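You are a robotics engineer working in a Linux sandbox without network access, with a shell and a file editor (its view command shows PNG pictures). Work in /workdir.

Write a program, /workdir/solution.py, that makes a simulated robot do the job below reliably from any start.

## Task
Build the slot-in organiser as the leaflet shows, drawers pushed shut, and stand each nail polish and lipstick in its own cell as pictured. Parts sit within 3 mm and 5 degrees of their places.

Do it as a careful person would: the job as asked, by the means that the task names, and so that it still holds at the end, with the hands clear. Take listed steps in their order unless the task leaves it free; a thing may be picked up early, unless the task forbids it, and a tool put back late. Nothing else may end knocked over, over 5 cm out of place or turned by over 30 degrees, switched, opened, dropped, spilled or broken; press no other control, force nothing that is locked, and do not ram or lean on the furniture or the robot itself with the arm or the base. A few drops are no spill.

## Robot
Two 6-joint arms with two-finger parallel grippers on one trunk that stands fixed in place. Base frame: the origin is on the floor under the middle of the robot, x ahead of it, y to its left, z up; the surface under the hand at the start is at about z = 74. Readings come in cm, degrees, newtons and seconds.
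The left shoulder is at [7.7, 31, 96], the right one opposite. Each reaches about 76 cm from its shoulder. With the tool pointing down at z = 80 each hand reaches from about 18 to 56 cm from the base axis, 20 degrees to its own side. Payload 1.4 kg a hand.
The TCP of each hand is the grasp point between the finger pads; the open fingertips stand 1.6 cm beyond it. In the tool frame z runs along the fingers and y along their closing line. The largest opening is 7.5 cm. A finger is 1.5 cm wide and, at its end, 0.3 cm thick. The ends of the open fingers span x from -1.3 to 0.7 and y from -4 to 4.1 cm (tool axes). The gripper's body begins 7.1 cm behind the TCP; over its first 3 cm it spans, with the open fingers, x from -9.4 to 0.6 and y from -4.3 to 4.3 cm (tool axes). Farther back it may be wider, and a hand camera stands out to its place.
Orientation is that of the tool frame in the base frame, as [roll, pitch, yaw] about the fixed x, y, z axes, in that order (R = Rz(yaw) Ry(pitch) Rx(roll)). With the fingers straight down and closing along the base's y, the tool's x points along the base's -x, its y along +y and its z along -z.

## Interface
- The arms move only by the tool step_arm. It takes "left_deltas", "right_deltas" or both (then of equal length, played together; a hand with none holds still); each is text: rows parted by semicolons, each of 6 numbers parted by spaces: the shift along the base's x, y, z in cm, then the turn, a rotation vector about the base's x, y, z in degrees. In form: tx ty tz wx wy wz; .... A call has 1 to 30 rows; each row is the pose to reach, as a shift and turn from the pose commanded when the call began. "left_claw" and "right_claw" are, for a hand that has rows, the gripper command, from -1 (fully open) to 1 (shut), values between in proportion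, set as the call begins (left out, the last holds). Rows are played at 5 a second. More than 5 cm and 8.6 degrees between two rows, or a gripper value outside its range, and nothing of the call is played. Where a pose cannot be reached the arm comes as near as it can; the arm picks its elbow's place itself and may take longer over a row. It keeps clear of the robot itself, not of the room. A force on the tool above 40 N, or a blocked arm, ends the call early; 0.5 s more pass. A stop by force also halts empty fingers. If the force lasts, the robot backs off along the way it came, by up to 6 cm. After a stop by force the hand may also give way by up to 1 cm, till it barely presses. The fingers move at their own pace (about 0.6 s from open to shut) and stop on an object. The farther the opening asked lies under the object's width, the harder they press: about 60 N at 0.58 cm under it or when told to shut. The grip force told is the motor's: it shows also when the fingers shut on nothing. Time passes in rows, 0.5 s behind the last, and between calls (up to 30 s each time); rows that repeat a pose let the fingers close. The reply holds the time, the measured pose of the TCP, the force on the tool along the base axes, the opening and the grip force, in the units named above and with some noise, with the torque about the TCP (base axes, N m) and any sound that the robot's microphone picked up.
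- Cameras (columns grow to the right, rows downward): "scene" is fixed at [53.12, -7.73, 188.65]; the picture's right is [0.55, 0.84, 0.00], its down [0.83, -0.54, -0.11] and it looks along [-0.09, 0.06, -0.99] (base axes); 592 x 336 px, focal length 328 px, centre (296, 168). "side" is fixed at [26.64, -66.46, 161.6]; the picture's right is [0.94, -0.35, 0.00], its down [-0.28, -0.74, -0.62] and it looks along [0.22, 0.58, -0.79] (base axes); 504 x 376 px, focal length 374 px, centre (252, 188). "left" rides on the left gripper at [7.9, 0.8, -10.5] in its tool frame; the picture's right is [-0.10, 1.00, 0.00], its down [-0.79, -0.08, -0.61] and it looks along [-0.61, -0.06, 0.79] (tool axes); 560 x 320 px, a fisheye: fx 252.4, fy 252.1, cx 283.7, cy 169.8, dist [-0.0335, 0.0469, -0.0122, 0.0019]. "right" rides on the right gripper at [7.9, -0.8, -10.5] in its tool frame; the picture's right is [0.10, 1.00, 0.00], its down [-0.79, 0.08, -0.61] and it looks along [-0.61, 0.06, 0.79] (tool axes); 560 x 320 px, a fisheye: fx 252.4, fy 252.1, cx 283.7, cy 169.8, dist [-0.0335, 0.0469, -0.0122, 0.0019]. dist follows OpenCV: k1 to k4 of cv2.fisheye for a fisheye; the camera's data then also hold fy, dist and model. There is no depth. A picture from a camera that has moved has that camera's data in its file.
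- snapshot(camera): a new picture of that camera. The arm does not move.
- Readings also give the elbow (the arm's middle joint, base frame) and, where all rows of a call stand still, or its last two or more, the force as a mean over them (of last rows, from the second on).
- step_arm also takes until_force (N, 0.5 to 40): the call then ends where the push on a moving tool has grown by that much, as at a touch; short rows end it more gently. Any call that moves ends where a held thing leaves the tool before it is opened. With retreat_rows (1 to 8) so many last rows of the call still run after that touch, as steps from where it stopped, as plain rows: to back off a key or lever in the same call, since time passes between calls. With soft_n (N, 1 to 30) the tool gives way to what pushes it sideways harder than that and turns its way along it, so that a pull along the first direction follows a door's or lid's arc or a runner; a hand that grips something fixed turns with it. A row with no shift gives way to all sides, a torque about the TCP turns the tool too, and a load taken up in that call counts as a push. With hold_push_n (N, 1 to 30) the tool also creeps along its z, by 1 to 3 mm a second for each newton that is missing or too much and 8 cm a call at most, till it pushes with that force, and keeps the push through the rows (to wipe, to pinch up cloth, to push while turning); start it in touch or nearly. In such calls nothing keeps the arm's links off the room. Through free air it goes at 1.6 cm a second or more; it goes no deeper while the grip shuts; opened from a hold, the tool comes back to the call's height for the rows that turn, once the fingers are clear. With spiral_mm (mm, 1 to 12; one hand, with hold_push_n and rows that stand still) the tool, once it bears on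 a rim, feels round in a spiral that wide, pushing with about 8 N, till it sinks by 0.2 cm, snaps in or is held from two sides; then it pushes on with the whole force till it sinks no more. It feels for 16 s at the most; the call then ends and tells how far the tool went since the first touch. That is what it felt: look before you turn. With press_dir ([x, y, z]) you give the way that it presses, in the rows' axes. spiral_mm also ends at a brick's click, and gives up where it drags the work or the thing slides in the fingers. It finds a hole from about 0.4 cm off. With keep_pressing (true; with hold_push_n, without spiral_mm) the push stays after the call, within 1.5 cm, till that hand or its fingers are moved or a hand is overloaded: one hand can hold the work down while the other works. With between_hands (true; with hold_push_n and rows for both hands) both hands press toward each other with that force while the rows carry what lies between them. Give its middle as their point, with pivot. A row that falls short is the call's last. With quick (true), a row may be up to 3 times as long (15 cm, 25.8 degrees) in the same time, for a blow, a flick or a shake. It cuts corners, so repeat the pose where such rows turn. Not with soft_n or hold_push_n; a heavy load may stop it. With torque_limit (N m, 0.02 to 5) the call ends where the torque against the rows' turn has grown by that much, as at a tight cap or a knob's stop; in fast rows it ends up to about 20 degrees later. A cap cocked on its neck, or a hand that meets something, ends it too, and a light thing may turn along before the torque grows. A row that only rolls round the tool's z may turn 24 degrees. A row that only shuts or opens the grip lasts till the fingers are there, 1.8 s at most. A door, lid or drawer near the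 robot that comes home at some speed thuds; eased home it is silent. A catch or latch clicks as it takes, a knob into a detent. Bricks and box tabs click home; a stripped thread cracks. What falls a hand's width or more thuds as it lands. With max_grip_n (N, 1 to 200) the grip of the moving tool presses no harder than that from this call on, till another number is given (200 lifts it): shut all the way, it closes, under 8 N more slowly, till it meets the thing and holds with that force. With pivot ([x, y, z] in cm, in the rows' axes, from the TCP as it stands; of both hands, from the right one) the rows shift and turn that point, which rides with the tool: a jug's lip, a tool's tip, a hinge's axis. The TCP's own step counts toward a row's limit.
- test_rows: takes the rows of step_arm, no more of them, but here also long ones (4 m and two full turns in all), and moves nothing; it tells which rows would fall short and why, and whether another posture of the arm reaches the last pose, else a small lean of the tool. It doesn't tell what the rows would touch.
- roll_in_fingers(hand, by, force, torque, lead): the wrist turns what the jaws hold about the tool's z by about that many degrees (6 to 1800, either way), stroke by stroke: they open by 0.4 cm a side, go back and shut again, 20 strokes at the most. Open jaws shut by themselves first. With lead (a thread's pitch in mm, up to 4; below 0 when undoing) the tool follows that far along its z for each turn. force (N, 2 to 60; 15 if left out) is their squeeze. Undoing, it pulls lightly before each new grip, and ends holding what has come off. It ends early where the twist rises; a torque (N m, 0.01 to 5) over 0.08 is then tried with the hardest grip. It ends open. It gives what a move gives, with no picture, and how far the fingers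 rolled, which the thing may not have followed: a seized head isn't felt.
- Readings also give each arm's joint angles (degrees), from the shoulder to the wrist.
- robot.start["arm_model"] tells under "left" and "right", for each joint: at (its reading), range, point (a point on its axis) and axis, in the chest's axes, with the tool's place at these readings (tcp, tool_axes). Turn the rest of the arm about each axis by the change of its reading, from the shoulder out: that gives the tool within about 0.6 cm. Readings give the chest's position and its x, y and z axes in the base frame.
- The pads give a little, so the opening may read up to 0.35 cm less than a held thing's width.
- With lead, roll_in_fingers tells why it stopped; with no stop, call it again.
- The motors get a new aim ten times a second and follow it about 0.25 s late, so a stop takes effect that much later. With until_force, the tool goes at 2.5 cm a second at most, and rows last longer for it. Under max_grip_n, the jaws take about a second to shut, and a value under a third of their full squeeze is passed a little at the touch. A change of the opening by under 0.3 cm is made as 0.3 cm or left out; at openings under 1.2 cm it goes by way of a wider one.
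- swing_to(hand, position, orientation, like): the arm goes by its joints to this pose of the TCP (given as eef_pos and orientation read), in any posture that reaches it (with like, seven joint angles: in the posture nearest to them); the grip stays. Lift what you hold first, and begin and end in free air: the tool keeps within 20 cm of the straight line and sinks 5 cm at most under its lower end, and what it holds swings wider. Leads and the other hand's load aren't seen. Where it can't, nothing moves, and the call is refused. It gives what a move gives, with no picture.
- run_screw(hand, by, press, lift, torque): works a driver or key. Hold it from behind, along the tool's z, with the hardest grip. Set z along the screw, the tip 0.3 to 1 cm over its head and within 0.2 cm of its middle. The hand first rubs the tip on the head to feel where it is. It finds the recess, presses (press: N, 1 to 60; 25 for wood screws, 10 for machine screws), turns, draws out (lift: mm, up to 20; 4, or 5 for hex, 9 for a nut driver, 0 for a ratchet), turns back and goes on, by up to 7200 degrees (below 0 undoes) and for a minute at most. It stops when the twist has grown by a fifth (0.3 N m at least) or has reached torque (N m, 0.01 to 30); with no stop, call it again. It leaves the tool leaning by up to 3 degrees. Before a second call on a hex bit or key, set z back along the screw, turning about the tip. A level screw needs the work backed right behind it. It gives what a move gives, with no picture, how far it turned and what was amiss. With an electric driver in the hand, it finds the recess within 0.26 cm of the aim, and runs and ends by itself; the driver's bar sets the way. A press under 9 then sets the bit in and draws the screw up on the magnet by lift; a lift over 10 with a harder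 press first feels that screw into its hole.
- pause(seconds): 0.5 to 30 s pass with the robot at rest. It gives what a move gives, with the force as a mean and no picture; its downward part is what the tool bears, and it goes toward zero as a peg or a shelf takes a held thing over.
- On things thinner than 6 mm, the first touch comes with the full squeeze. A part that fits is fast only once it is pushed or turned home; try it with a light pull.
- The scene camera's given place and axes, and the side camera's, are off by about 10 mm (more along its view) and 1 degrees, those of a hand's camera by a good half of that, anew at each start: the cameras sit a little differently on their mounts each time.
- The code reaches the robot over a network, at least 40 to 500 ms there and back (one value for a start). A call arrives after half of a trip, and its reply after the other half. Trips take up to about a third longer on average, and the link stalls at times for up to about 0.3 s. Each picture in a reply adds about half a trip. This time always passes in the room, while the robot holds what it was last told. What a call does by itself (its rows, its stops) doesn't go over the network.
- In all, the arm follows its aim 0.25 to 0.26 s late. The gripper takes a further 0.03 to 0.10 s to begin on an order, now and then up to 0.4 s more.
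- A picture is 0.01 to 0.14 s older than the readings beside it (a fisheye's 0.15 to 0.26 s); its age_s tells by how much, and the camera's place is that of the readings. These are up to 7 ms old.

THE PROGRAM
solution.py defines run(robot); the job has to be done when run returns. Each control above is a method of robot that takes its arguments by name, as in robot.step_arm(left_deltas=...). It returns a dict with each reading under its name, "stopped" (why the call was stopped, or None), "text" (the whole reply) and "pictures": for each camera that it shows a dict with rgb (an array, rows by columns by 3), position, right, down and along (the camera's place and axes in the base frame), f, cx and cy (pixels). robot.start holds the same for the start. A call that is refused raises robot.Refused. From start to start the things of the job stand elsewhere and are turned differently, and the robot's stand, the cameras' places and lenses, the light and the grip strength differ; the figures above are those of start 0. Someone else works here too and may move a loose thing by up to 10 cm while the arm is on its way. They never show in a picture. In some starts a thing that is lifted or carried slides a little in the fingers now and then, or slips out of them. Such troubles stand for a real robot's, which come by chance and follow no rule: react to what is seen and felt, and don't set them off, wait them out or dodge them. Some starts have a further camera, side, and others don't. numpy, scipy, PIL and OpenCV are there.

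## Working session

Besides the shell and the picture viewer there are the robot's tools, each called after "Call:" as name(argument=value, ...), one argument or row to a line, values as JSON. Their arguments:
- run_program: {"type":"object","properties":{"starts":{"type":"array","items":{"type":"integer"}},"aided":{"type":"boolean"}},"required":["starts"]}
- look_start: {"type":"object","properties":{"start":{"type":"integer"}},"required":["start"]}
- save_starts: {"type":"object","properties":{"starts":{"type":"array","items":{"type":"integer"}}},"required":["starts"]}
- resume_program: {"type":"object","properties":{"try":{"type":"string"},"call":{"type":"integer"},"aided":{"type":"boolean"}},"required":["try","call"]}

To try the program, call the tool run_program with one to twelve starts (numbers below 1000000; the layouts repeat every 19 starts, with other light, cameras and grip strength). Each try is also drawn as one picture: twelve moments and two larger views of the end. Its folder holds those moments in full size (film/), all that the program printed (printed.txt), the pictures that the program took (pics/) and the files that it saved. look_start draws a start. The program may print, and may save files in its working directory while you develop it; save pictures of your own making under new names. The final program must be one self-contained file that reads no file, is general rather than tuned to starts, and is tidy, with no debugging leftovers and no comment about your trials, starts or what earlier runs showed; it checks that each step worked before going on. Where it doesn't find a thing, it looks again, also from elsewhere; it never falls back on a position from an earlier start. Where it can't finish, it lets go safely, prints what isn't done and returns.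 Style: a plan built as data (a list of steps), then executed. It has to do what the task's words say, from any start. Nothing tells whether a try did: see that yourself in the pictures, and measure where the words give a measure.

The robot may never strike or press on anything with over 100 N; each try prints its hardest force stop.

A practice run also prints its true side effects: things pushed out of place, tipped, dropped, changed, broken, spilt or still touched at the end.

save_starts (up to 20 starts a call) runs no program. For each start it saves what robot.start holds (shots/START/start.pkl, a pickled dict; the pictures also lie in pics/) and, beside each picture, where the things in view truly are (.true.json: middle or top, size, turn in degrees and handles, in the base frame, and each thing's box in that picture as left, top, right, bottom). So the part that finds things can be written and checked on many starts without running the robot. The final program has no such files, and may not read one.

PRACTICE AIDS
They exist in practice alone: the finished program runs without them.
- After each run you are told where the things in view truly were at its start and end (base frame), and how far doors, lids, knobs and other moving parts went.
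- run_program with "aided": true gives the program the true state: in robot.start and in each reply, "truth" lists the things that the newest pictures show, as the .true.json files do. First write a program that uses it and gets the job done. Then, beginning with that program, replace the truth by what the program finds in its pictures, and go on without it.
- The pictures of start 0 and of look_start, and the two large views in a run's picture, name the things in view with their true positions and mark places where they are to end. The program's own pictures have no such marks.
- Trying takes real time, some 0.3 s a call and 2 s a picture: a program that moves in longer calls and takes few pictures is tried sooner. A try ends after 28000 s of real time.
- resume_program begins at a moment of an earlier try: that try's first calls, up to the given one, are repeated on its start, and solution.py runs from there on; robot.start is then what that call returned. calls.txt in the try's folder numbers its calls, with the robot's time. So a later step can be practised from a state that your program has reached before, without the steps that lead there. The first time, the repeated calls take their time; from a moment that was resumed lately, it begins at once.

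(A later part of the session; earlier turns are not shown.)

Call:
run_program(
  starts=[177,189,196,208,176,178,180,182,184,186,181,183],
)

```text
start 177: the program ran to its end; ended at 1815 s after 849 calls; force stops 0; side effects: none; picture: runs/060_start177/film.png
truly, at the start (base frame, cm): organiser base middle [59.4, -4.1, 75.0], turned 103.0 degrees; back panel middle [68.7, 26.5, 77.5], turned -90.0 degrees; side panel middle [64.3, 32.8, 77.5], turned -90.0 degrees; side panel middle [64.3, 20.2, 77.5], turned -90.0 degrees; small drawer middle [43.4, -11.6, 76.2], turned -46.0 degrees; small drawer middle [50.9, -44.7, 76.7], turned -99.0 degrees; top deck middle [64.5, -40.9, 76.2], turned -99.0 degrees; long divider middle [59.9, 26.5, 76.0], turned -90.0 degrees; short divider middle [55.7, 32.5, 76.0], turned -90.0 degrees; short divider middle [55.7, 20.5, 76.0], turned -90.0 degrees; short divider middle [51.5, 26.5, 76.0], turned -90.0 degrees; teal nail polish middle [47.9, -37.1, 78.5], turned -103.0 degrees; yellow nail polish middle [53.8, -32.7, 78.5], turned -177.0 degrees; blue nail polish middle [42.3, -44.0, 78.5], turned -84.0 degrees; green nail polish middle [42.6, -35.5, 78.5], turned 24.0 degrees; red lipstick middle [52.9, 18.7, 78.2], turned 174.0 degrees
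truly, at the end (base frame, cm): organiser base middle [44.3, -1.0, 75.0], turned -93.0 degrees; back panel middle [48.0, -1.1, 77.8], turned -93.0 degrees; side panel middle [44.9, 7.9, 77.8], turned -3.0 degrees; side panel middle [43.9, -9.8, 77.8], turned -3.0 degrees; small drawer middle [42.5, -5.2, 77.8], turned -93.0 degrees; small drawer middle [43.0, 3.6, 77.8], turned -93.0 degrees; top deck middle [44.3, -0.9, 81.9], turned -93.0 degrees; long divider middle [44.3, -0.9, 82.7], turned -93.0 degrees; short divider middle [44.5, 3.5, 82.7], turned -3.0 degrees; short divider middle [44.1, -5.3, 82.7], turned -3.0 degrees; short divider middle [44.3, -0.9, 82.7], turned -3.0 degrees; teal nail polish middle [46.8, 5.5, 85.2], turned -46.0 degrees; yellow nail polish middle [46.5, 1.2, 85.2], turned -89.0 degrees; blue nail polish middle [46.1, -3.0, 85.2], turned -56.0 degrees; green nail polish middle [46.0, -7.4, 85.2], turned -130.0 degrees; red lipstick middle [42.6, 5.7, 84.9], turned 163.0 degrees
F 2 c94 the base is not where it was
F 3 c136 the fingers did not shut on the rack
F 21 c643 the green polish does not sit in its place
done to 99

start 189: the program ran to its end; ended at 1448 s after 787 calls; force stops 0; side effects: none; picture: runs/060_start189/film.png
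truly, at the start (base frame, cm): organiser base middle [58.8, -7.8, 75.0], turned 84.0 degrees; back panel middle [70.5, 24.6, 77.5], turned -92.0 degrees; side panel middle [66.3, 31.0, 77.5], turned -92.0 degrees; side panel middle [66.0, 18.4, 77.5], turned -92.0 degrees; small drawer middle [54.5, -32.1, 76.7], turned -96.0 degrees; small drawer middle [53.2, -44.1, 76.7], turned -96.0 degrees; top deck middle [66.6, -39.4, 76.2], turned -96.0 degrees; long divider middle [61.7, 24.9, 76.0], turned -92.0 degrees; short divider middle [57.7, 31.0, 76.0], turned -92.0 degrees; short divider middle [57.4, 19.0, 76.0], turned -92.0 degrees; short divider middle [53.3, 25.1, 76.0], turned -92.0 degrees; teal nail polish middle [45.0, -40.1, 78.5], turned -96.0 degrees; yellow nail polish middle [43.7, -20.4, 78.0], turned 81.0 degrees; blue nail polish middle [44.4, -45.9, 78.5], turned -96.0 degrees; green nail polish middle [45.6, -34.3, 78.5], turned -96.0 degrees; red lipstick middle [39.3, 25.4, 77.7], turned -140.0 degrees
truly, at the end (base frame, cm): organiser base middle [42.8, -2.3, 75.0], turned -91.0 degrees; back panel middle [46.5, -2.3, 77.8], turned -91.0 degrees; side panel middle [43.0, 6.7, 77.8], turned -1.0 degrees; side panel middle [42.8, -11.1, 77.8], turned -1.0 degrees; small drawer middle [41.2, -6.6, 77.8], turned -91.0 degrees; small drawer middle [41.3, 2.2, 77.8], turned -91.0 degrees; top deck middle [42.8, -2.2, 81.9], turned -91.0 degrees; long divider middle [42.8, -2.2, 82.7], turned -91.0 degrees; short divider middle [42.8, 2.2, 82.7], turned 179.0 degrees; short divider middle [42.7, -6.6, 82.7], turned -1.0 degrees; short divider middle [42.8, -2.2, 82.7], turned -1.0 degrees; teal nail polish middle [45.0, 4.4, 85.2], turned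 -53.0 degrees; yellow nail polish middle [44.8, -0.1, 85.2], turned 110.0 degrees; blue nail polish middle [44.7, -4.4, 85.2], turned 8.0 degrees; green nail polish middle [44.8, -8.8, 85.2], turned -98.0 degrees; red lipstick middle [41.0, 4.3, 84.9], turned 39.0 degrees
F 2 c55 the right arm could not go on
F 4 c105 the back panel is not where it was
F 23 c685 the pink lipstick did not go home
done to 99

start 196: the program ran to its end; ended at 1580 s after 829 calls; force stops 0; side effects: none; picture: runs/060_start196/film.png
truly, at the start (base frame, cm): organiser base middle [59.4, -4.1, 75.0], turned 103.0 degrees; back panel middle [68.7, 26.5, 77.5], turned -90.0 degrees; side panel middle [64.3, 32.8, 77.5], turned -90.0 degrees; side panel middle [64.3, 20.2, 77.5], turned -90.0 degrees; small drawer middle [43.4, -11.6, 76.2], turned -46.0 degrees; small drawer middle [50.9, -44.7, 76.7], turned -99.0 degrees; top deck middle [64.5, -40.9, 76.2], turned -99.0 degrees; long divider middle [59.9, 26.5, 76.0], turned -90.0 degrees; short divider middle [55.7, 32.5, 76.0], turned -90.0 degrees; short divider middle [55.7, 20.5, 76.0], turned -90.0 degrees; short divider middle [51.5, 26.5, 76.0], turned -90.0 degrees; teal nail polish middle [47.9, -37.1, 78.5], turned -103.0 degrees; yellow nail polish middle [53.8, -32.7, 78.5], turned -177.0 degrees; blue nail polish middle [42.3, -44.0, 78.5], turned -84.0 degrees; green nail polish middle [42.6, -35.5, 78.5], turned 24.0 degrees; red lipstick middle [52.9, 18.7, 78.2], turned 174.0 degrees
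truly, at the end (base frame, cm): organiser base middle [42.2, -1.0, 75.0], turned -90.0 degrees; back panel middle [45.9, -1.0, 77.8], turned -90.0 degrees; side panel middle [42.4, 7.9, 77.8], turned 0.0 degrees; side panel middle [42.3, -9.9, 77.8], turned 0.0 degrees; small drawer middle [40.7, -5.4, 77.8], turned -91.0 degrees; small drawer middle [40.7, 3.4, 77.8], turned -90.0 degrees; top deck middle [42.2, -1.0, 81.9], turned -90.0 degrees; long divider middle [42.2, -1.0, 82.7], turned -90.0 degrees; short divider middle [42.2, 3.4, 82.7], turned 180.0 degrees; short divider middle [42.2, -5.4, 82.7], turned 0.0 degrees; short divider middle [42.2, -1.0, 82.7], turned 0.0 degrees; teal nail polish middle [44.3, 5.6, 85.2], turned -42.0 degrees; yellow nail polish middle [44.3, 1.4, 85.2], turned -86.0 degrees; blue nail polish middle [44.4, -3.0, 85.2], turned -54.0 degrees; green nail polish middle [44.3, -7.4, 85.2], turned -126.0 degrees; red lipstick middle [40.6, 5.6, 84.9], turned 100.0 degrees
F 22 c638 the red lipstick does not sit in its place
F 22 c685 the red lipstick does not sit in its place
done to 99

start 208: the program ran to its end; ended at 1357 s after 704 calls; force stops 0; side effects: none; picture: runs/060_start208/film.png
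truly, at the start (base frame, cm): organiser base middle [58.8, -7.8, 75.0], turned 84.0 degrees; back panel middle [70.5, 24.6, 77.5], turned -92.0 degrees; side panel middle [66.3, 31.0, 77.5], turned -92.0 degrees; side panel middle [66.0, 18.4, 77.5], turned -92.0 degrees; small drawer middle [54.5, -32.1, 76.7], turned -96.0 degrees; small drawer middle [53.2, -44.1, 76.7], turned -96.0 degrees; top deck middle [66.6, -39.4, 76.2], turned -96.0 degrees; long divider middle [61.7, 24.9, 76.0], turned -92.0 degrees; short divider middle [57.7, 31.0, 76.0], turned -92.0 degrees; short divider middle [57.4, 19.0, 76.0], turned -92.0 degrees; short divider middle [53.3, 25.1, 76.0], turned -92.0 degrees; teal nail polish middle [45.0, -40.1, 78.5], turned -96.0 degrees; yellow nail polish middle [43.7, -20.4, 78.0], turned 81.0 degrees; blue nail polish middle [44.4, -45.9, 78.5], turned -96.0 degrees; green nail polish middle [45.6, -34.3, 78.5], turned -96.0 degrees; red lipstick middle [39.3, 25.4, 77.7], turned -140.0 degrees
truly, at the end (base frame, cm): organiser base middle [42.9, -1.2, 75.0], turned -90.0 degrees; back panel middle [46.6, -1.2, 77.8], turned -90.0 degrees; side panel middle [43.0, 7.7, 77.8], turned 0.0 degrees; side panel middle [43.0, -10.1, 77.8], turned 0.0 degrees; small drawer middle [41.4, -5.5, 77.8], turned -90.0 degrees; small drawer middle [41.4, 3.3, 77.8], turned -90.0 degrees; top deck middle [42.9, -1.2, 81.9], turned -90.0 degrees; long divider middle [42.9, -1.2, 82.7], turned -90.0 degrees; short divider middle [42.9, 3.3, 82.7], turned -180.0 degrees; short divider middle [42.9, -5.6, 82.7], turned 0.0 degrees; short divider middle [42.9, -1.2, 82.7], turned 0.0 degrees; teal nail polish middle [45.1, 5.4, 85.2], turned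 -51.0 degrees; yellow nail polish middle [45.1, 1.1, 85.2], turned 95.0 degrees; blue nail polish middle [45.0, -3.3, 85.2], turned -6.0 degrees; green nail polish middle [45.0, -7.5, 85.2], turned -21.0 degrees; red lipstick middle [41.0, 5.4, 84.9], turned 85.0 degrees
done to 99

start 176: the program ran to its end; ended at 1417 s after 667 calls; force stops 0; side effects: none; picture: runs/060_start176/film.png
truly, at the start (base frame, cm): organiser base middle [52.6, -8.7, 75.0], turned 80.0 degrees; back panel middle [63.7, 26.5, 77.5], turned -90.0 degrees; side panel middle [59.3, 32.8, 77.5], turned -90.0 degrees; side panel middle [59.3, 20.2, 77.5], turned -90.0 degrees; small drawer middle [49.2, -33.0, 76.7], turned -93.0 degrees; small drawer middle [49.2, -44.5, 76.7], turned 8.0 degrees; top deck middle [61.6, -39.7, 76.2], turned -93.0 degrees; long divider middle [54.9, 26.5, 76.0], turned -90.0 degrees; short divider middle [50.7, 32.5, 76.0], turned -90.0 degrees; short divider middle [50.7, 20.5, 76.0], turned -90.0 degrees; short divider middle [46.5, 26.5, 76.0], turned -90.0 degrees; teal nail polish middle [35.5, -29.2, 78.0], turned 152.0 degrees; yellow nail polish middle [40.7, -29.8, 78.5], turned -93.0 degrees; blue nail polish middle [40.0, -48.8, 78.5], turned -153.0 degrees; green nail polish middle [40.4, -35.6, 78.5], turned -93.0 degrees; red lipstick middle [37.9, 31.9, 78.2], turned -134.0 degrees
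truly, at the end (base frame, cm): organiser base middle [40.5, 0.6, 75.0], turned -89.0 degrees; back panel middle [44.1, 0.7, 77.8], turned -89.0 degrees; side panel middle [40.4, 9.5, 77.8], turned 1.0 degrees; side panel middle [40.7, -8.3, 77.8], turned 1.0 degrees; small drawer middle [38.9, -3.8, 77.8], turned -89.0 degrees; small drawer middle [38.8, 5.0, 77.8], turned -89.0 degrees; top deck middle [40.4, 0.7, 81.9], turned -89.0 degrees; long divider middle [40.4, 0.7, 82.7], turned -89.0 degrees; short divider middle [40.3, 5.1, 82.7], turned -179.0 degrees; short divider middle [40.4, -3.7, 82.7], turned 1.0 degrees; short divider middle [40.4, 0.7, 82.7], turned 1.0 degrees; teal nail polish middle [42.4, 7.3, 85.2], turned -132.0 degrees; yellow nail polish middle [42.5, 2.8, 85.2], turned 57.0 degrees; blue nail polish middle [42.5, -1.5, 85.2], turned -32.0 degrees; green nail polish middle [42.5, -5.7, 85.2], turned 117.0 degrees; red lipstick middle [38.3, 7.3, 84.9], turned 166.0 degrees
F 24 c619 no free place for the purple lipstick
F 24 c621 no free place for the purple lipstick
F 24 c623 no free place for the purple lipstick
F 24 c628 no free place for the purple lipstick
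F 24 c628 no free place for the purple lipstick
F 24 c628 no free place for the purple lipstick
F 24 c628 no free place for the purple lipstick
F 24 c628 no free place for the purple lipstick
GAVE UP 24 no free place for the purple lipstick
F 25 c628 no free place for the purple lipstick
F 24 c659 no free place for the purple lipstick
F 24 c661 no free place for the purple lipstick
F 24 c663 no free place for the purple lipstick
F 24 c667 no free place for the purple lipstick
F 24 c667 no free place for the purple lipstick
F 24 c667 no free place for the purple lipstick
F 24 c667 no free place for the purple lipstick
F 24 c667 no free place for the purple lipstick
GAVE UP 24 no free place for the purple lipstick
F 26 c667 no free place for the purple lipstick
done to 99

start 178: the program ran to its end; ended at 1716 s after 875 calls; force stops 0; side effects: none; picture: runs/060_start178/film.png
truly, at the start (base frame, cm): organiser base middle [51.5, -13.1, 75.0], turned -31.0 degrees; back panel middle [68.6, 15.6, 77.5], turned -91.0 degrees; side panel middle [64.4, 22.0, 77.5], turned -91.0 degrees; side panel middle [64.0, 9.4, 77.5], turned -91.0 degrees; small drawer middle [54.0, -42.5, 76.7], turned -92.0 degrees; small drawer middle [53.6, -54.5, 76.7], turned -92.0 degrees; top deck middle [66.6, -48.9, 76.2], turned -92.0 degrees; long divider middle [59.8, 15.8, 76.0], turned -91.0 degrees; short divider middle [55.7, 21.9, 76.0], turned -91.0 degrees; short divider middle [55.4, 9.9, 76.0], turned -91.0 degrees; short divider middle [51.4, 16.1, 76.0], turned -91.0 degrees; teal nail polish middle [44.8, -53.6, 78.5], turned -95.0 degrees; yellow nail polish middle [42.5, -29.5, 78.0], turned 44.0 degrees; blue nail polish middle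 [39.9, -45.4, 78.0], turned -90.0 degrees; green nail polish middle [45.3, -45.4, 78.5], turned -92.0 degrees; red lipstick middle [52.4, 25.6, 78.2], turned 171.0 degrees
truly, at the end (base frame, cm): organiser base middle [46.8, -12.0, 75.0], turned -134.0 degrees; back panel middle [49.5, -14.5, 77.8], turned -134.0 degrees; side panel middle [53.1, -5.6, 77.8], turned -44.0 degrees; side panel middle [40.8, -18.5, 77.8], turned -44.0 degrees; small drawer middle [42.7, -14.1, 77.8], turned -134.0 degrees; small drawer middle [48.7, -7.8, 77.8], turned -134.0 degrees; top deck middle [46.8, -11.9, 81.9], turned -134.0 degrees; long divider middle [46.8, -11.9, 82.7], turned -134.0 degrees; short divider middle [49.9, -8.7, 82.7], turned 136.0 degrees; short divider middle [43.8, -15.1, 82.7], turned 136.0 degrees; short divider middle [46.8, -11.9, 82.7], turned -44.0 degrees; teal nail polish middle [53.0, -8.6, 85.2], turned -65.0 degrees; yellow nail polish middle [49.8, -11.8, 85.2], turned 30.0 degrees; blue nail polish middle [46.9, -14.8, 85.2], turned -45.0 degrees; green nail polish middle [43.8, -18.1, 85.2], turned -31.0 degrees; red lipstick middle [49.8, -5.7, 84.9], turned 172.0 degrees
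F 5 c130 the left side has slid in the fingers
F 5 c150 the left side is not where it was
F 5 c185 the left side did not slip in
F 13 c370 the long divider has slid in the fingers
F 13 c390 the long divider is not where it was
F 16 c499 stopped in row 12 (right hand): the held thing left the tool
F 19 c645 the yellow polish does not sit in its place
done to 99

start 180: the program ran to its end; ended at 1491 s after 742 calls; force stops 0; side effects: none; picture: runs/060_start180/film.png
truly, at the start (base frame, cm): organiser base middle [54.6, -2.6, 75.0], turned -101.0 degrees; back panel middle [63.7, 31.5, 77.5], turned -90.0 degrees; side panel middle [59.3, 37.8, 77.5], turned -90.0 degrees; side panel middle [59.3, 25.2, 77.5], turned -90.0 degrees; small drawer middle [37.9, -1.5, 76.2], turned -121.0 degrees; small drawer middle [48.9, -39.3, 76.7], turned -89.0 degrees; top deck middle [61.6, -33.1, 76.2], turned -89.0 degrees; long divider middle [54.9, 31.5, 76.0], turned -90.0 degrees; short divider middle [50.7, 37.5, 76.0], turned -90.0 degrees; short divider middle [50.7, 25.5, 76.0], turned -90.0 degrees; short divider middle [46.5, 31.5, 76.0], turned -90.0 degrees; teal nail polish middle [34.9, -31.7, 78.0], turned 80.0 degrees; yellow nail polish middle [47.7, -27.8, 78.5], turned 107.0 degrees; blue nail polish middle [39.7, -38.9, 78.5], turned -77.0 degrees; green nail polish middle [40.2, -30.5, 78.5], turned -89.0 degrees; red lipstick middle [38.4, 31.7, 78.2], turned 92.0 degrees
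truly, at the end (base frame, cm): organiser base middle [40.8, 3.0, 75.0], turned -91.0 degrees; back panel middle [44.5, 2.9, 77.8], turned -91.0 degrees; side panel middle [41.0, 11.9, 77.8], turned -1.0 degrees; side panel middle [40.7, -5.9, 77.8], turned -1.0 degrees; small drawer middle [39.1, -1.3, 77.8], turned -91.0 degrees; small drawer middle [39.3, 7.4, 77.8], turned -91.0 degrees; top deck middle [40.8, 3.0, 81.9], turned -91.0 degrees; long divider middle [40.8, 3.0, 82.7], turned 89.0 degrees; short divider middle [40.8, 7.4, 82.7], turned 179.0 degrees; short divider middle [40.7, -1.4, 82.7], turned -1.0 degrees; short divider middle [40.8, 3.0, 82.7], turned 179.0 degrees; teal nail polish middle [42.9, 9.5, 85.2], turned 78.0 degrees; yellow nail polish middle [42.8, 5.1, 85.2], turned 166.0 degrees; blue nail polish middle [42.8, 0.7, 85.2], turned 86.0 degrees; green nail polish middle [42.8, -3.5, 85.2], turned 29.0 degrees; red lipstick middle [38.9, 9.6, 84.9], turned 48.0 degrees
F 11 c271 the second drawer has slid in the fingers
done to 99

start 182: the program ran to its end; ended at 1436 s after 758 calls; force stops 0; side effects: none; picture: runs/060_start182/film.png
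truly, at the start (base frame, cm): organiser base middle [51.5, -20.0, 75.0], turned -94.0 degrees; back panel middle [58.7, 11.5, 77.5], turned -90.0 degrees; side panel middle [54.3, 17.8, 77.5], turned -90.0 degrees; side panel middle [54.3, 5.2, 77.5], turned -90.0 degrees; small drawer middle [33.1, -23.2, 76.2], turned 30.0 degrees; small drawer middle [42.4, -55.1, 76.7], turned 87.0 degrees; top deck middle [56.1, -51.2, 76.2], turned -101.0 degrees; long divider middle [49.9, 11.5, 76.0], turned -90.0 degrees; short divider middle [45.7, 17.5, 76.0], turned -90.0 degrees; short divider middle [45.7, 5.5, 76.0], turned -90.0 degrees; short divider middle [41.5, 11.5, 76.0], turned -90.0 degrees; teal nail polish middle [41.8, -65.7, 78.0], turned 57.0 degrees; yellow nail polish middle [36.8, -38.6, 78.5], turned -101.0 degrees; blue nail polish middle [41.0, -46.5, 78.5], turned 64.0 degrees; green nail polish middle [34.8, -46.4, 78.5], turned 66.0 degrees; red lipstick middle [35.4, 22.9, 78.2], turned -91.0 degrees
truly, at the end (base frame, cm): organiser base middle [39.3, -16.8, 75.0], turned -137.0 degrees; back panel middle [41.8, -19.6, 77.8], turned -137.0 degrees; side panel middle [45.9, -10.9, 77.8], turned -47.0 degrees; side panel middle [32.8, -23.0, 77.8], turned -47.0 degrees; small drawer middle [35.0, -18.6, 77.8], turned -138.0 degrees; small drawer middle [41.5, -12.7, 77.8], turned -137.0 degrees; top deck middle [39.2, -16.9, 81.9], turned -137.0 degrees; long divider middle [39.2, -16.9, 82.7], turned -137.0 degrees; short divider middle [42.5, -13.9, 82.7], turned 133.0 degrees; short divider middle [36.0, -19.9, 82.7], turned 132.0 degrees; short divider middle [39.3, -16.9, 82.7], turned 133.0 degrees; teal nail polish middle [45.4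, -14.2, 85.2], turned 131.0 degrees; yellow nail polish middle [42.3, -16.8, 85.2], turned -102.0 degrees; blue nail polish middle [39.0, -19.7, 85.2], turned 16.0 degrees; green nail polish middle [35.8, -22.8, 85.2], turned 95.0 degrees; red lipstick middle [42.7, -11.0, 84.9], turned -60.0 degrees
F 7 c216 stopped in row 5 (right hand): the held thing left the tool;
F 22 c640 the red lipstick did not go home
done to 99

start 184: the program ran to its end; ended at 1422 s after 751 calls; force stops 0; side effects: none; picture: runs/060_start184/film.png
truly, at the start (base frame, cm): organiser base middle [49.7, -21.5, 75.0], turned -28.0 degrees; back panel middle [68.7, 16.5, 77.5], turned -90.0 degrees; side panel middle [64.3, 22.8, 77.5], turned -90.0 degrees; side panel middle [64.3, 10.2, 77.5], turned -90.0 degrees; small drawer middle [55.2, -42.5, 76.7], turned -95.0 degrees; small drawer middle [54.1, -54.5, 76.7], turned -95.0 degrees; top deck middle [67.4, -49.6, 76.2], turned -95.0 degrees; long divider middle [59.9, 16.5, 76.0], turned -90.0 degrees; short divider middle [55.7, 22.5, 76.0], turned -90.0 degrees; short divider middle [55.7, 10.5, 76.0], turned -90.0 degrees; short divider middle [51.5, 16.5, 76.0], turned -90.0 degrees; teal nail polish middle [45.9, -50.6, 78.5], turned -95.0 degrees; yellow nail polish middle [47.9, -37.4, 78.5], turned -7.0 degrees; blue nail polish middle [41.6, -39.6, 78.0], turned -33.0 degrees; green nail polish middle [46.4, -44.8, 78.5], turned -95.0 degrees; red lipstick middle [45.3, 19.4, 78.2], turned -90.0 degrees
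truly, at the end (base frame, cm): organiser base middle [47.0, -11.8, 75.0], turned -138.0 degrees; back panel middle [49.5, -14.6, 77.8], turned -138.0 degrees; side panel middle [53.7, -6.0, 77.8], turned -48.0 degrees; side panel middle [40.5, -17.9, 77.8], turned -48.0 degrees; small drawer middle [49.3, -7.8, 77.8], turned -138.0 degrees; small drawer middle [42.8, -13.6, 77.8], turned -138.0 degrees; top deck middle [47.0, -11.9, 81.9], turned -138.0 degrees; long divider middle [47.0, -11.9, 82.7], turned -138.0 degrees; short divider middle [50.3, -9.0, 82.7], turned -48.0 degrees; short divider middle [43.8, -14.9, 82.7], turned 132.0 degrees; short divider middle [47.0, -11.9, 82.7], turned 132.0 degrees; teal nail polish middle [53.3, -9.1, 85.2], turned -112.0 degrees; yellow nail polish middle [50.2, -11.9, 85.2], turned 37.0 degrees; blue nail polish middle [46.8, -14.9, 85.2], turned 10.0 degrees; green nail polish middle [43.5, -17.8, 85.2], turned -37.0 degrees; red lipstick middle [50.6, -6.1, 84.9], turned -59.0 degrees
done to 99

start 186: the program ran to its end; ended at 1546 s after 803 calls; force stops 0; side effects: none; picture: runs/060_start186/film.png
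truly, at the start (base frame, cm): organiser base middle [53.4, -21.4, 75.0], turned -74.0 degrees; back panel middle [58.7, 11.5, 77.5], turned -90.0 degrees; side panel middle [54.3, 17.8, 77.5], turned -90.0 degrees; side panel middle [54.3, 5.2, 77.5], turned -90.0 degrees; small drawer middle [33.3, -27.6, 76.2], turned 57.0 degrees; small drawer middle [43.1, -57.3, 76.7], turned -89.0 degrees; top deck middle [55.8, -51.2, 76.2], turned -89.0 degrees; long divider middle [49.9, 11.5, 76.0], turned -90.0 degrees; short divider middle [45.7, 17.5, 76.0], turned -90.0 degrees; short divider middle [45.7, 5.5, 76.0], turned -90.0 degrees; short divider middle [41.5, 11.5, 76.0], turned -90.0 degrees; teal nail polish middle [39.3, -49.7, 78.5], turned 159.0 degrees; yellow nail polish middle [36.4, -40.6, 78.5], turned -77.0 degrees; blue nail polish middle [41.2, -65.9, 78.0], turned 30.0 degrees; green nail polish middle [34.4, -48.5, 78.5], turned -89.0 degrees; red lipstick middle [40.7, 19.0, 78.2], turned -54.0 degrees
truly, at the end (base frame, cm): organiser base middle [40.9, -15.3, 75.0], turned -134.0 degrees; back panel middle [43.6, -17.9, 77.8], turned -134.0 degrees; side panel middle [47.2, -9.0, 77.8], turned -44.0 degrees; side panel middle [34.8, -21.8, 77.8], turned -44.0 degrees; small drawer middle [42.9, -11.1, 77.8], turned -134.0 degrees; small drawer middle [36.8, -17.3, 77.8], turned -134.0 degrees; top deck middle [40.9, -15.3, 81.9], turned -134.0 degrees; long divider middle [40.9, -15.3, 82.7], turned -134.0 degrees; short divider middle [44.0, -12.2, 82.7], turned -44.0 degrees; short divider middle [37.9, -18.5, 82.7], turned 136.0 degrees; short divider middle [40.9, -15.3, 82.7], turned 136.0 degrees; teal nail polish middle [46.7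, -12.2, 85.2], turned -170.0 degrees; yellow nail polish middle [43.8, -15.1, 85.2], turned -76.0 degrees; blue nail polish middle [40.8, -18.1, 85.2], turned -103.0 degrees; green nail polish middle [38.0, -21.4, 85.2], turned 1.0 degrees; red lipstick middle [43.8, -9.1, 84.9], turned -127.0 degrees
F 2 c36 the base is not where it was
F 22 c673 the red lipstick does not sit in its place
done to 99

start 181: the program ran to its end; ended at 1390 s after 740 calls; force stops 0; side effects: none; picture: runs/060_start181/film.png
truly, at the start (base frame, cm): organiser base middle [50.3, -4.4, 75.0], turned -7.0 degrees; back panel middle [68.7, 31.5, 77.5], turned -90.0 degrees; side panel middle [64.3, 37.8, 77.5], turned -90.0 degrees; side panel middle [64.3, 25.2, 77.5], turned -90.0 degrees; small drawer middle [53.7, -28.0, 76.7], turned -92.0 degrees; small drawer middle [53.4, -40.0, 76.7], turned -92.0 degrees; top deck middle [66.4, -34.3, 76.2], turned -92.0 degrees; long divider middle [59.9, 31.5, 76.0], turned -90.0 degrees; short divider middle [55.7, 37.5, 76.0], turned -90.0 degrees; short divider middle [55.7, 25.5, 76.0], turned -90.0 degrees; short divider middle [51.5, 31.5, 76.0], turned -90.0 degrees; teal nail polish middle [44.9, -36.6, 78.5], turned -92.0 degrees; yellow nail polish middle [45.2, -25.0, 78.5], turned -92.0 degrees; blue nail polish middle [44.7, -42.4, 78.5], turned -92.0 degrees; green nail polish middle [45.0, -30.8, 78.5], turned -92.0 degrees; red lipstick middle [44.3, 28.3, 78.2], turned 106.0 degrees
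truly, at the end (base frame, cm): organiser base middle [41.7, 4.5, 75.0], turned -90.0 degrees; back panel middle [45.4, 4.5, 77.8], turned -90.0 degrees; side panel middle [41.8, 13.4, 77.8], turned 0.0 degrees; side panel middle [41.9, -4.4, 77.8], turned 0.0 degrees; small drawer middle [40.2, 8.9, 77.8], turned -90.0 degrees; small drawer middle [40.2, 0.1, 77.8], turned -90.0 degrees; top deck middle [41.7, 4.5, 81.9], turned -89.0 degrees; long divider middle [41.7, 4.5, 82.7], turned 91.0 degrees; short divider middle [41.7, 8.9, 82.7], turned 1.0 degrees; short divider middle [41.8, 0.1, 82.7], turned 1.0 degrees; short divider middle [41.7, 4.5, 82.7], turned -179.0 degrees; teal nail polish middle [43.8, 11.2, 85.2], turned -45.0 degrees; yellow nail polish middle [43.9, 6.8, 85.2], turned 30.0 degrees; blue nail polish middle [43.9, 2.5, 85.2], turned -16.0 degrees; green nail polish middle [43.9, -1.9, 85.2], turned -15.0 degrees; red lipstick middle [39.6, 11.1, 84.9], turned 108.0 degrees
F 9 c220 the first drawer has slid in the fingers
F 21 c575 the green polish does not sit in its place
done to 99

start 183: the program ran to its end; ended at 1776 s after 844 calls; force stops 0; side effects: none; picture: runs/060_start183/film.png
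truly, at the start (base frame, cm): organiser base middle [59.9, 2.2, 75.0], turned -108.0 degrees; back panel middle [71.2, 30.9, 77.5], turned -91.0 degrees; side panel middle [66.9, 37.2, 77.5], turned -91.0 degrees; side panel middle [66.7, 24.6, 77.5], turned -91.0 degrees; small drawer middle [42.4, -8.6, 76.2], turned -95.0 degrees; small drawer middle [52.8, -37.9, 76.7], turned -88.0 degrees; top deck middle [65.4, -31.5, 76.2], turned -88.0 degrees; long divider middle [62.4, 31.0, 76.0], turned -91.0 degrees; short divider middle [58.2, 37.0, 76.0], turned -91.0 degrees; short divider middle [58.1, 25.0, 76.0], turned -91.0 degrees; short divider middle [54.0, 31.1, 76.0], turned -91.0 degrees; teal nail polish middle [49.9, -30.3, 78.5], turned 164.0 degrees; yellow nail polish middle [43.8, -23.4, 78.5], turned -88.0 degrees; blue nail polish middle [44.3, -40.8, 78.5], turned -88.0 degrees; green nail polish middle [55.0, -29.5, 78.5], turned -172.0 degrees; red lipstick middle [54.9, 39.5, 78.2], turned 22.0 degrees
truly, at the end (base frame, cm): organiser base middle [41.6, 1.8, 75.0], turned -91.0 degrees; back panel middle [45.3, 1.7, 77.8], turned 89.0 degrees; side panel middle [41.9, 10.7, 77.8], turned -1.0 degrees; side panel middle [41.5, -7.1, 77.8], turned -1.0 degrees; small drawer middle [40.2, 6.2, 77.8], turned -91.0 degrees; small drawer middle [40.0, -2.6, 77.8], turned -91.0 degrees; top deck middle [41.6, 1.8, 81.9], turned -91.0 degrees; long divider middle [41.6, 1.9, 82.7], turned 89.0 degrees; short divider middle [41.7, 6.2, 82.7], turned -1.0 degrees; short divider middle [41.5, -2.5, 82.7], turned -1.0 degrees; short divider middle [41.6, 1.9, 82.7], turned -1.0 degrees; teal nail polish middle [43.8, 8.5, 85.2], turned -153.0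 degrees; yellow nail polish middle [43.9, 4.0, 85.2], turned -60.0 degrees; blue nail polish middle [43.6, -0.3, 85.2], turned 0.0 degrees; green nail polish middle [43.5, -4.7, 85.2], turned -144.0 degrees; red lipstick middle [39.8, 8.4, 84.9], turned 36.0 degrees
F 18 c476 the teal polish does not sit in its place
F 24 c742 the purple lipstick does not sit in its place
F 25 c816 the orange lipstick did not go home
done to 99
```

```bash
cd /workdir && python3 tools/build.py && grep -n "purlip\|purple" runs/060_start176/dev.txt | cut -c1-200 | head -30; ls runs/060_start176/state_*|tr '\n' ' '; sed -n '80,200p' src/70_grasp.py
```

```text
3433 lines
16:  find purple lipstick 1.09 [72.1 38.0 74.0] yaw 0 tilt 0
804:## 24 fit_in purple lipstick 0
805:FAILED no free place for the purple lipstick
807:## 24 fit_in purple lipstick 1
811:FAILED no free place for the purple lipstick
813:## 24 fit_in purple lipstick 2
817:FAILED no free place for the purple lipstick
819:## 24 fit_in purple lipstick 3
826:FAILED no free place for the purple lipstick
828:## 24 fit_in purple lipstick 4
829:FAILED no free place for the purple lipstick
831:## 24 fit_in purple lipstick 5
832:FAILED no free place for the purple lipstick
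834:## 24 fit_in purple lipstick 6
835:FAILED no free place for the purple lipstick
837:## 24 fit_in purple lipstick 7
838:FAILED no free place for the purple lipstick
840:## 24 fit_in purple lipstick 8
841:FAILED no free place for the purple lipstick
844:FAILED no free place for the purple lipstick
883:## 24 fit_in purple lipstick 0
884:FAILED no free place for the purple lipstick
886:## 24 fit_in purple lipstick 1
889:FAILED no free place for the purple lipstick
891:## 24 fit_in purple lipstick 2
894:FAILED no free place for the purple lipstick
896:## 24 fit_in purple lipstick 3
901:FAILED no free place for the purple lipstick
903:## 24 fit_in purple lipstick 4
904:FAILED no free place for the purple lipstick
runs/060_start176/state_1.txt runs/060_start176/state_10.txt runs/060_start176/state_11.txt runs/060_start176/state_12.txt runs/060_start176/state_13.txt runs/060_start176/state_14.txt runs/060_start176/state_15.txt runs/060_start176/state_16.txt runs/060_start176/state_17.txt runs/060_start176/state_18.txt runs/060_start176/state_19.txt runs/060_start176/state_2.txt runs/060_start176/state_20.txt runs/060_start176/state_21.txt runs/060_start176/state_22.txt runs/060_start176/state_23.txt runs/060_start176/state_24.txt runs/060_start176/state_26.txt runs/060_start176/state_27.txt runs/060_start176/state_3.txt runs/060_start176/state_4.txt runs/060_start176/state_5.txt runs/060_start176/state_6.txt runs/060_start176/state_7.txt runs/060_start176/state_8.txt runs/060_start176/state_9.txt runs/060_start176/state_end.txt runs/060_start176/state_f24_0.txt runs/060_start176/state_f24_1.txt runs/060_start176/state_f24_2.txt runs/060_start176/state_f24_3.txt runs/060_start176/state_f24_4.txt runs/060_start176/state_f24_5.txt runs/060_start176/state_f24_6.txt runs/060_start176/state_f24_7.txt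 runs/060_start176/state_f25_0.txt runs/060_start176/state_f26_0.txt     BACK: flat_rescues(BACK, (-7.5, -4, 0, 4, 7.5), BOTH_WAYS), SIDE: flat_rescues(SIDE, (-3.8, 2.2)),
    LONG: flat_rescues(LONG, (-7.5, -2.2, 2.2, 7.5), BOTH_WAYS), SHORT: flat_rescues(SHORT, (-3.2, 3.2), BOTH_WAYS),
    DECK: [], DRAWER: [],
    **{SHAPES[name]: [round_rescue(SHAPES[name], [1.8], 3.06, 0.6), round_rescue(SHAPES[name], [6.4], 1.48, 0.6)]
       for name in POLISHES},
    **{SHAPES[name]: [round_rescue(SHAPES[name], [1.4, 5.6], 2.2, 0.6)] for name in LIPSTICKS}}

# How far a planned pose keeps from the limits of reach: if there is a choice, as a rule, and at a pinch.
AMPLE, SPARE, BARELY = 2.2, 0.7, 0.1

# A way to carry a part: the arm, the grasp, and the part's turn and the slant as it is taken and its turn as it is set.
Hold = collections.namedtuple("Hold", "cost arm ways index take slant give")


def strain(arm, poses, lift=0.0, margin=SPARE):
    """How much it costs an arm to be at true poses, and above them by a lift; infinite where it cannot."""
    slack = np.minimum(arm.slack(poses), arm.slack(shift(z=lift) @ poses)) if lift else arm.slack(poses)
    lowest = (poses[..., 2, :3] @ BULK[:, :3].T - BULK[:, 3]).min(-1) + poses[..., 2, 3]
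    return np.where((slack > margin) & (lowest > TABLE), 2.0 / np.maximum(slack - margin + SPARE, SPARE) ** 2, np.inf)


def taking(arm, ways, T, margin=SPARE):
    """The costs of taking a part that stands at one pose or many, by turn, grasp and slant."""
    poses = T[..., None, None, None, :, :] @ (ways.turns[:, None, None] @ ways.taken)
    return 2 * strain(arm, poses, 2, min(margin, 2.0)) + ways.slant_costs


def giving(arm, ways, frames, courses, margin=SPARE):
    """The costs of bringing a part along the easiest of some courses (lists of offsets from one frame or many), by
    turn and grasp."""
    frames, held = frames[..., None, None, :, :], ways.turns[:, None] @ ways.held
    costs = [np.max([strain(arm, frames @ (at @ held), 0, margin) for at in course], 0) for course in courses]
    return 4 * np.min(costs, 0)


def shyness(thing, grips):
    """A cost for grips that are like those with which a thing was missed."""
    return sum(5 * ramp(np.einsum("...ij,ij->...", grips[..., :3, :3], grip[:3, :3]), 2.85, 3) for grip in thing.missed)


def crowding(world, costs, poses, opening, but):
    """Adds to finite costs for a hand that comes close to other things; infinite where it touches them."""
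    costs, finite = costs.copy(), np.isfinite(costs)
    if finite.any():
        balls = hand_balls(opening)
        fingers, bulk = (world.room(poses[finite], balls[(balls[:, 3] > 1.5) == big], but) for big in (False, True))
        gap = np.minimum(fingers, bulk)
        costs[finite] += np.where(gap > 0.1, 0.8 / np.maximum(gap, 0.1) + 5 * ramp(bulk, 1.8, 0), np.inf)
    return costs


def cheapest(arm, ways, take, give):
    """The hold with the least sum of the costs of taking and giving."""
    total = take.min((0, 2)) + give.min(0) + ways.costs
    index = np.argmin(total)
    turned, slant = np.unravel_index(np.argmin(take[:, index]), take[:, index].shape)
    return Hold(total[index], arm, ways, index, ways.turns[turned], slant, ways.turns[np.argmin(give[:, index])])


def few_cheapest(arm, ways, take, give, count):
    """So many holds that are unlike each other."""
    for _ in range(count):
        hold = cheapest(arm, ways, take, give)
        take[:, max(0, hold.index - 2):hold.index + 3] = np.inf
        yield hold


def ranked(holds):
    return sorted((hold for hold in holds if np.isfinite(hold.cost)), key=lambda hold: hold.cost)


def choose(world, thing, frame, courses, but=(), margin=SPARE):
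    """The best way to carry a thing from where it stands along a course in a frame, or None."""
    ways, holds, but = GRASPS[thing.shape], [], [thing, *but]
    grips = ways.turns[:, None, None] @ ways.taken
    for arm in world.arms:
        take = taking(arm, ways, thing.T, margin) + shyness(thing, grips)
        give = giving(arm, ways, frame, courses, margin)
        rough = take.min((0, 2)) + give.min(0) + ways.costs
        idle = np.argsort(rough)[min(40, np.isfinite(rough).sum()):]
        take[:, idle], give[:, idle] = np.inf, np.inf
        for back in (0, 4):
            take = crowding(world, take, thing.T @ grips @ shift(z=-back), ways.opening, but)
        for at in (courses[0][0], courses[0][-1]):
            give = crowding(world, give, frame @ at @ ways.turns[:, None] @ ways.held, ways.width + 1.2, but)
        holds.append(cheapest(arm, ways, take, give))
    return next(iter(ranked(holds)), None)


def rescues(world, thing, T, but=()):
    """Ways to take up a thing that lies at a pose, the best first. The fingertips may end on what it lies on."""
    holds = []
    for arm, ways in itertools.product(world.arms, [GRASPS[thing.shape]] + RESCUES[thing.shape]):
        grips = ways.turns[:, None, None] @ ways.taken
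        take = taking(arm, ways, T, 2 * BARELY) + shyness(thing, grips) + 4 * (1 + (T @ grips)[..., 2, 2])
        for back in (0.35, 3, 6):
            take = crowding(world, take, T @ grips @ shift(z=-back), ways.opening, [thing, *but])
        holds += few_cheapest(arm, ways, take, np.zeros((1, len(ways.costs))), 5)
    return ranked(holds)
```

```bash
cd /workdir && wc -l src/* solution.py && cat src/88_recover* && cat src/90_plan*
```

```text
   138 src/10_geom.py
    62 src/20_cam.py
   215 src/30_shapes.py
    57 src/35_gripper.py
   256 src/40_fit.py
   215 src/50_arm.py
   420 src/60_world.py
   383 src/65_find.py
   178 src/70_grasp.py
   150 src/72_motion.py
   215 src/75_survey.py
   137 src/80_strokes.py
   319 src/82_handling.py
   174 src/83_rescue.py
   377 src/85_steps.py
    83 src/88_recover.py
    53 src/90_plan.py
  3432 solution.py
  6864 total


# ----------------------------------------------------------------------------------------------
# Getting over troubles
# ----------------------------------------------------------------------------------------------


def let_fall(world, arm):
    """Notes where a part that has slipped out of a hand may have landed. Tells whether that is its place."""
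    thing, arm.holds = arm.holds, None
    parent, at = PLACES[thing.name]
    turned = min(thing.ways.turns, key=lambda T: apart(seat_of(world, thing) @ T, thing.T)[1])
    miss = offset(seat_of(world, thing) @ turned, thing.T)
    if np.linalg.norm(miss[:2]) < 1 and miss[2] < 4.5 and np.linalg.norm(miss[3:]) < 10:
        thing.unchecked = at @ turned
        thing.put(world[parent], thing.unchecked, LET_GO)
        return True
    thing.upset = True
    thing.put(None, flat(*thing.centre[:2], world.floor(thing.centre), yaw_of(thing.T)), FALLEN)
    return False


def seek(world, thing, loose):
    """Finds a thing anew that is not where it was taken to be; one that may be loose, when lost again, in any pose."""
    thing.missed, thing.losses = thing.missed if thing.losses else [], thing.losses + 1
    if loose and thing.losses > 1 and not thing.held and thing.at is not None:
        thing.upset, thing.unchecked = True, None
        thing.put(None, thing.T, FALLEN)
    if thing.on is world["rack"]:
        thing.put(thing.on, shift(*RAILS[thing.name][1:], TRAY_FLOOR), LEANING)
    while isinstance(thing.on, Thing):
        thing = thing.on
    if thing.held:
        thing.spread = 1.5 * IN_HAND
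    else:
        thing.upset |= isinstance(thing.shape, Round)
        locate(world, thing)


def regroup(world, step, trouble, count):
    """Frees the hands after a step has failed so many times, and brings what is known of the room up to date."""
    for arm in filter(slipped, world.arms):
        thing = arm.holds
        if not let_fall(world, arm):
            world.lost.append(thing)
    if isinstance(trouble, Lost) and trouble.thing not in world.lost:
        world.lost.append(trouble.thing)
    for arm in sorted(world.arms, key=lambda each: -world.gaps(each.laden(each.T)).min()):
        crowded = between_arms(world, arm, [arm.T])[0] < ARMS_APART
        if arm.adrift:
            if not arm.holds:
                world.grip(arm, min(OPEN, arm.opening + 1.2))
            if not crowded:
                world.back_off(arm)
        if not isinstance(trouble, Lost) and not resting(arm):
            world.look([arm], [arm.holds] * bool(arm.holds) + world.near(arm.T[:3, 3])).adopt()
        if not arm.holds and (crowded or count > 2):
            rest(world, arm)
    for arm in world.arms:
        if arm.adrift:
            world.back_off(arm)
        if arm.holds and arm.holds.name not in step.things:
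            park(world, arm.holds)
    while world.lost:
        thing = world.lost[-1]
        try:
            seek(world, thing, step.action is fit_in and thing.name in step.things)
        except Missing:
            if thing.name in step.things or not isinstance(thing.shape, Round):
                raise
            thing.at = None
        world.lost.pop()


def give_up(world):
    """Sets down what the hands hold, puts the rack back and takes the hands clear, as far as each can be done."""
    chores = [(park, arm.holds) for arm in world.arms if arm.holds]
    chores += [(put_back, world["rack"])] * (world.site is not None) + [(rest, arm) for arm in world.arms]
    for chore, subject in chores:
        try:
            chore(world, subject)
        except Exception as trouble:
            print(f"Also not done: {trouble}.")


# ----------------------------------------------------------------------------------------------
# The plan
# ----------------------------------------------------------------------------------------------

# What follows if a step fails: the end, as later ones build on it; the next step; or another go before the last step.
STOP, SKIP, DEFER = range(3)
Step = collections.namedtuple("Step", "words action things failing", defaults=[(), STOP])
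PLAN = [Step("find the parts", survey),
        Step("choose where to build", choose_site),
        Step("set the base there", set_base, ["base"]),
        Step("draw the rack near", draw_near, ["rack"]),
        *[Step(f"slot in the {name}", fit_in, [name]) for name in ("back panel", "left side", "right side", "deck")],
        Step("make way for the drawers", make_way, ["rack"], SKIP),
        *[Step(words.format(name), action, [name]) for name in DRAWERS
          for words, action in (("slide in the {}", fit_in), ("push the {} shut", push_shut))],
        *[Step(f"slot in the {place} divider", fit_in, [place + " divider"]) for place in ("long", "left", "right", "middle")],
        Step("put the rack back", put_back, ["rack"], DEFER),
        *[Step(f"stand the {name} in its cell", fit_in, [name], DEFER) for name in POLISHES + LIPSTICKS],
        Step("take the hands clear", stand_back)]
ATTEMPTS = 9


def carry_out(world, step, trouble):
    """Does one step; after a trouble it takes stock and tries again. Gives the last trouble if it does not work out."""
    count = 0
    while count < ATTEMPTS:
        try:
            if trouble:
                regroup(world, step, trouble, count)
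            step.action(world, *map(world.things.get, step.things))
            return None
        except Exception as error:
            trouble = error
            count += 4 if isinstance(error, Missing) else 1
    return trouble


def run(robot):
    world, steps, trouble, undone = World(robot), list(PLAN), None, []
    while steps:
        step = steps.pop(0)
        trouble = carry_out(world, step, trouble)
        if trouble and step.failing == DEFER:
            steps.insert(-1, step._replace(failing=SKIP))
        elif trouble:
            print(f"Could not {step.words}: {trouble}.")
            undone.append(step)
            if step.failing == STOP:
                give_up(world)
                undone, steps = undone + steps, []
    print("Not done: " + "; ".join(step.words for step in undone) + "." if undone else "The organiser is built and filled.")
```

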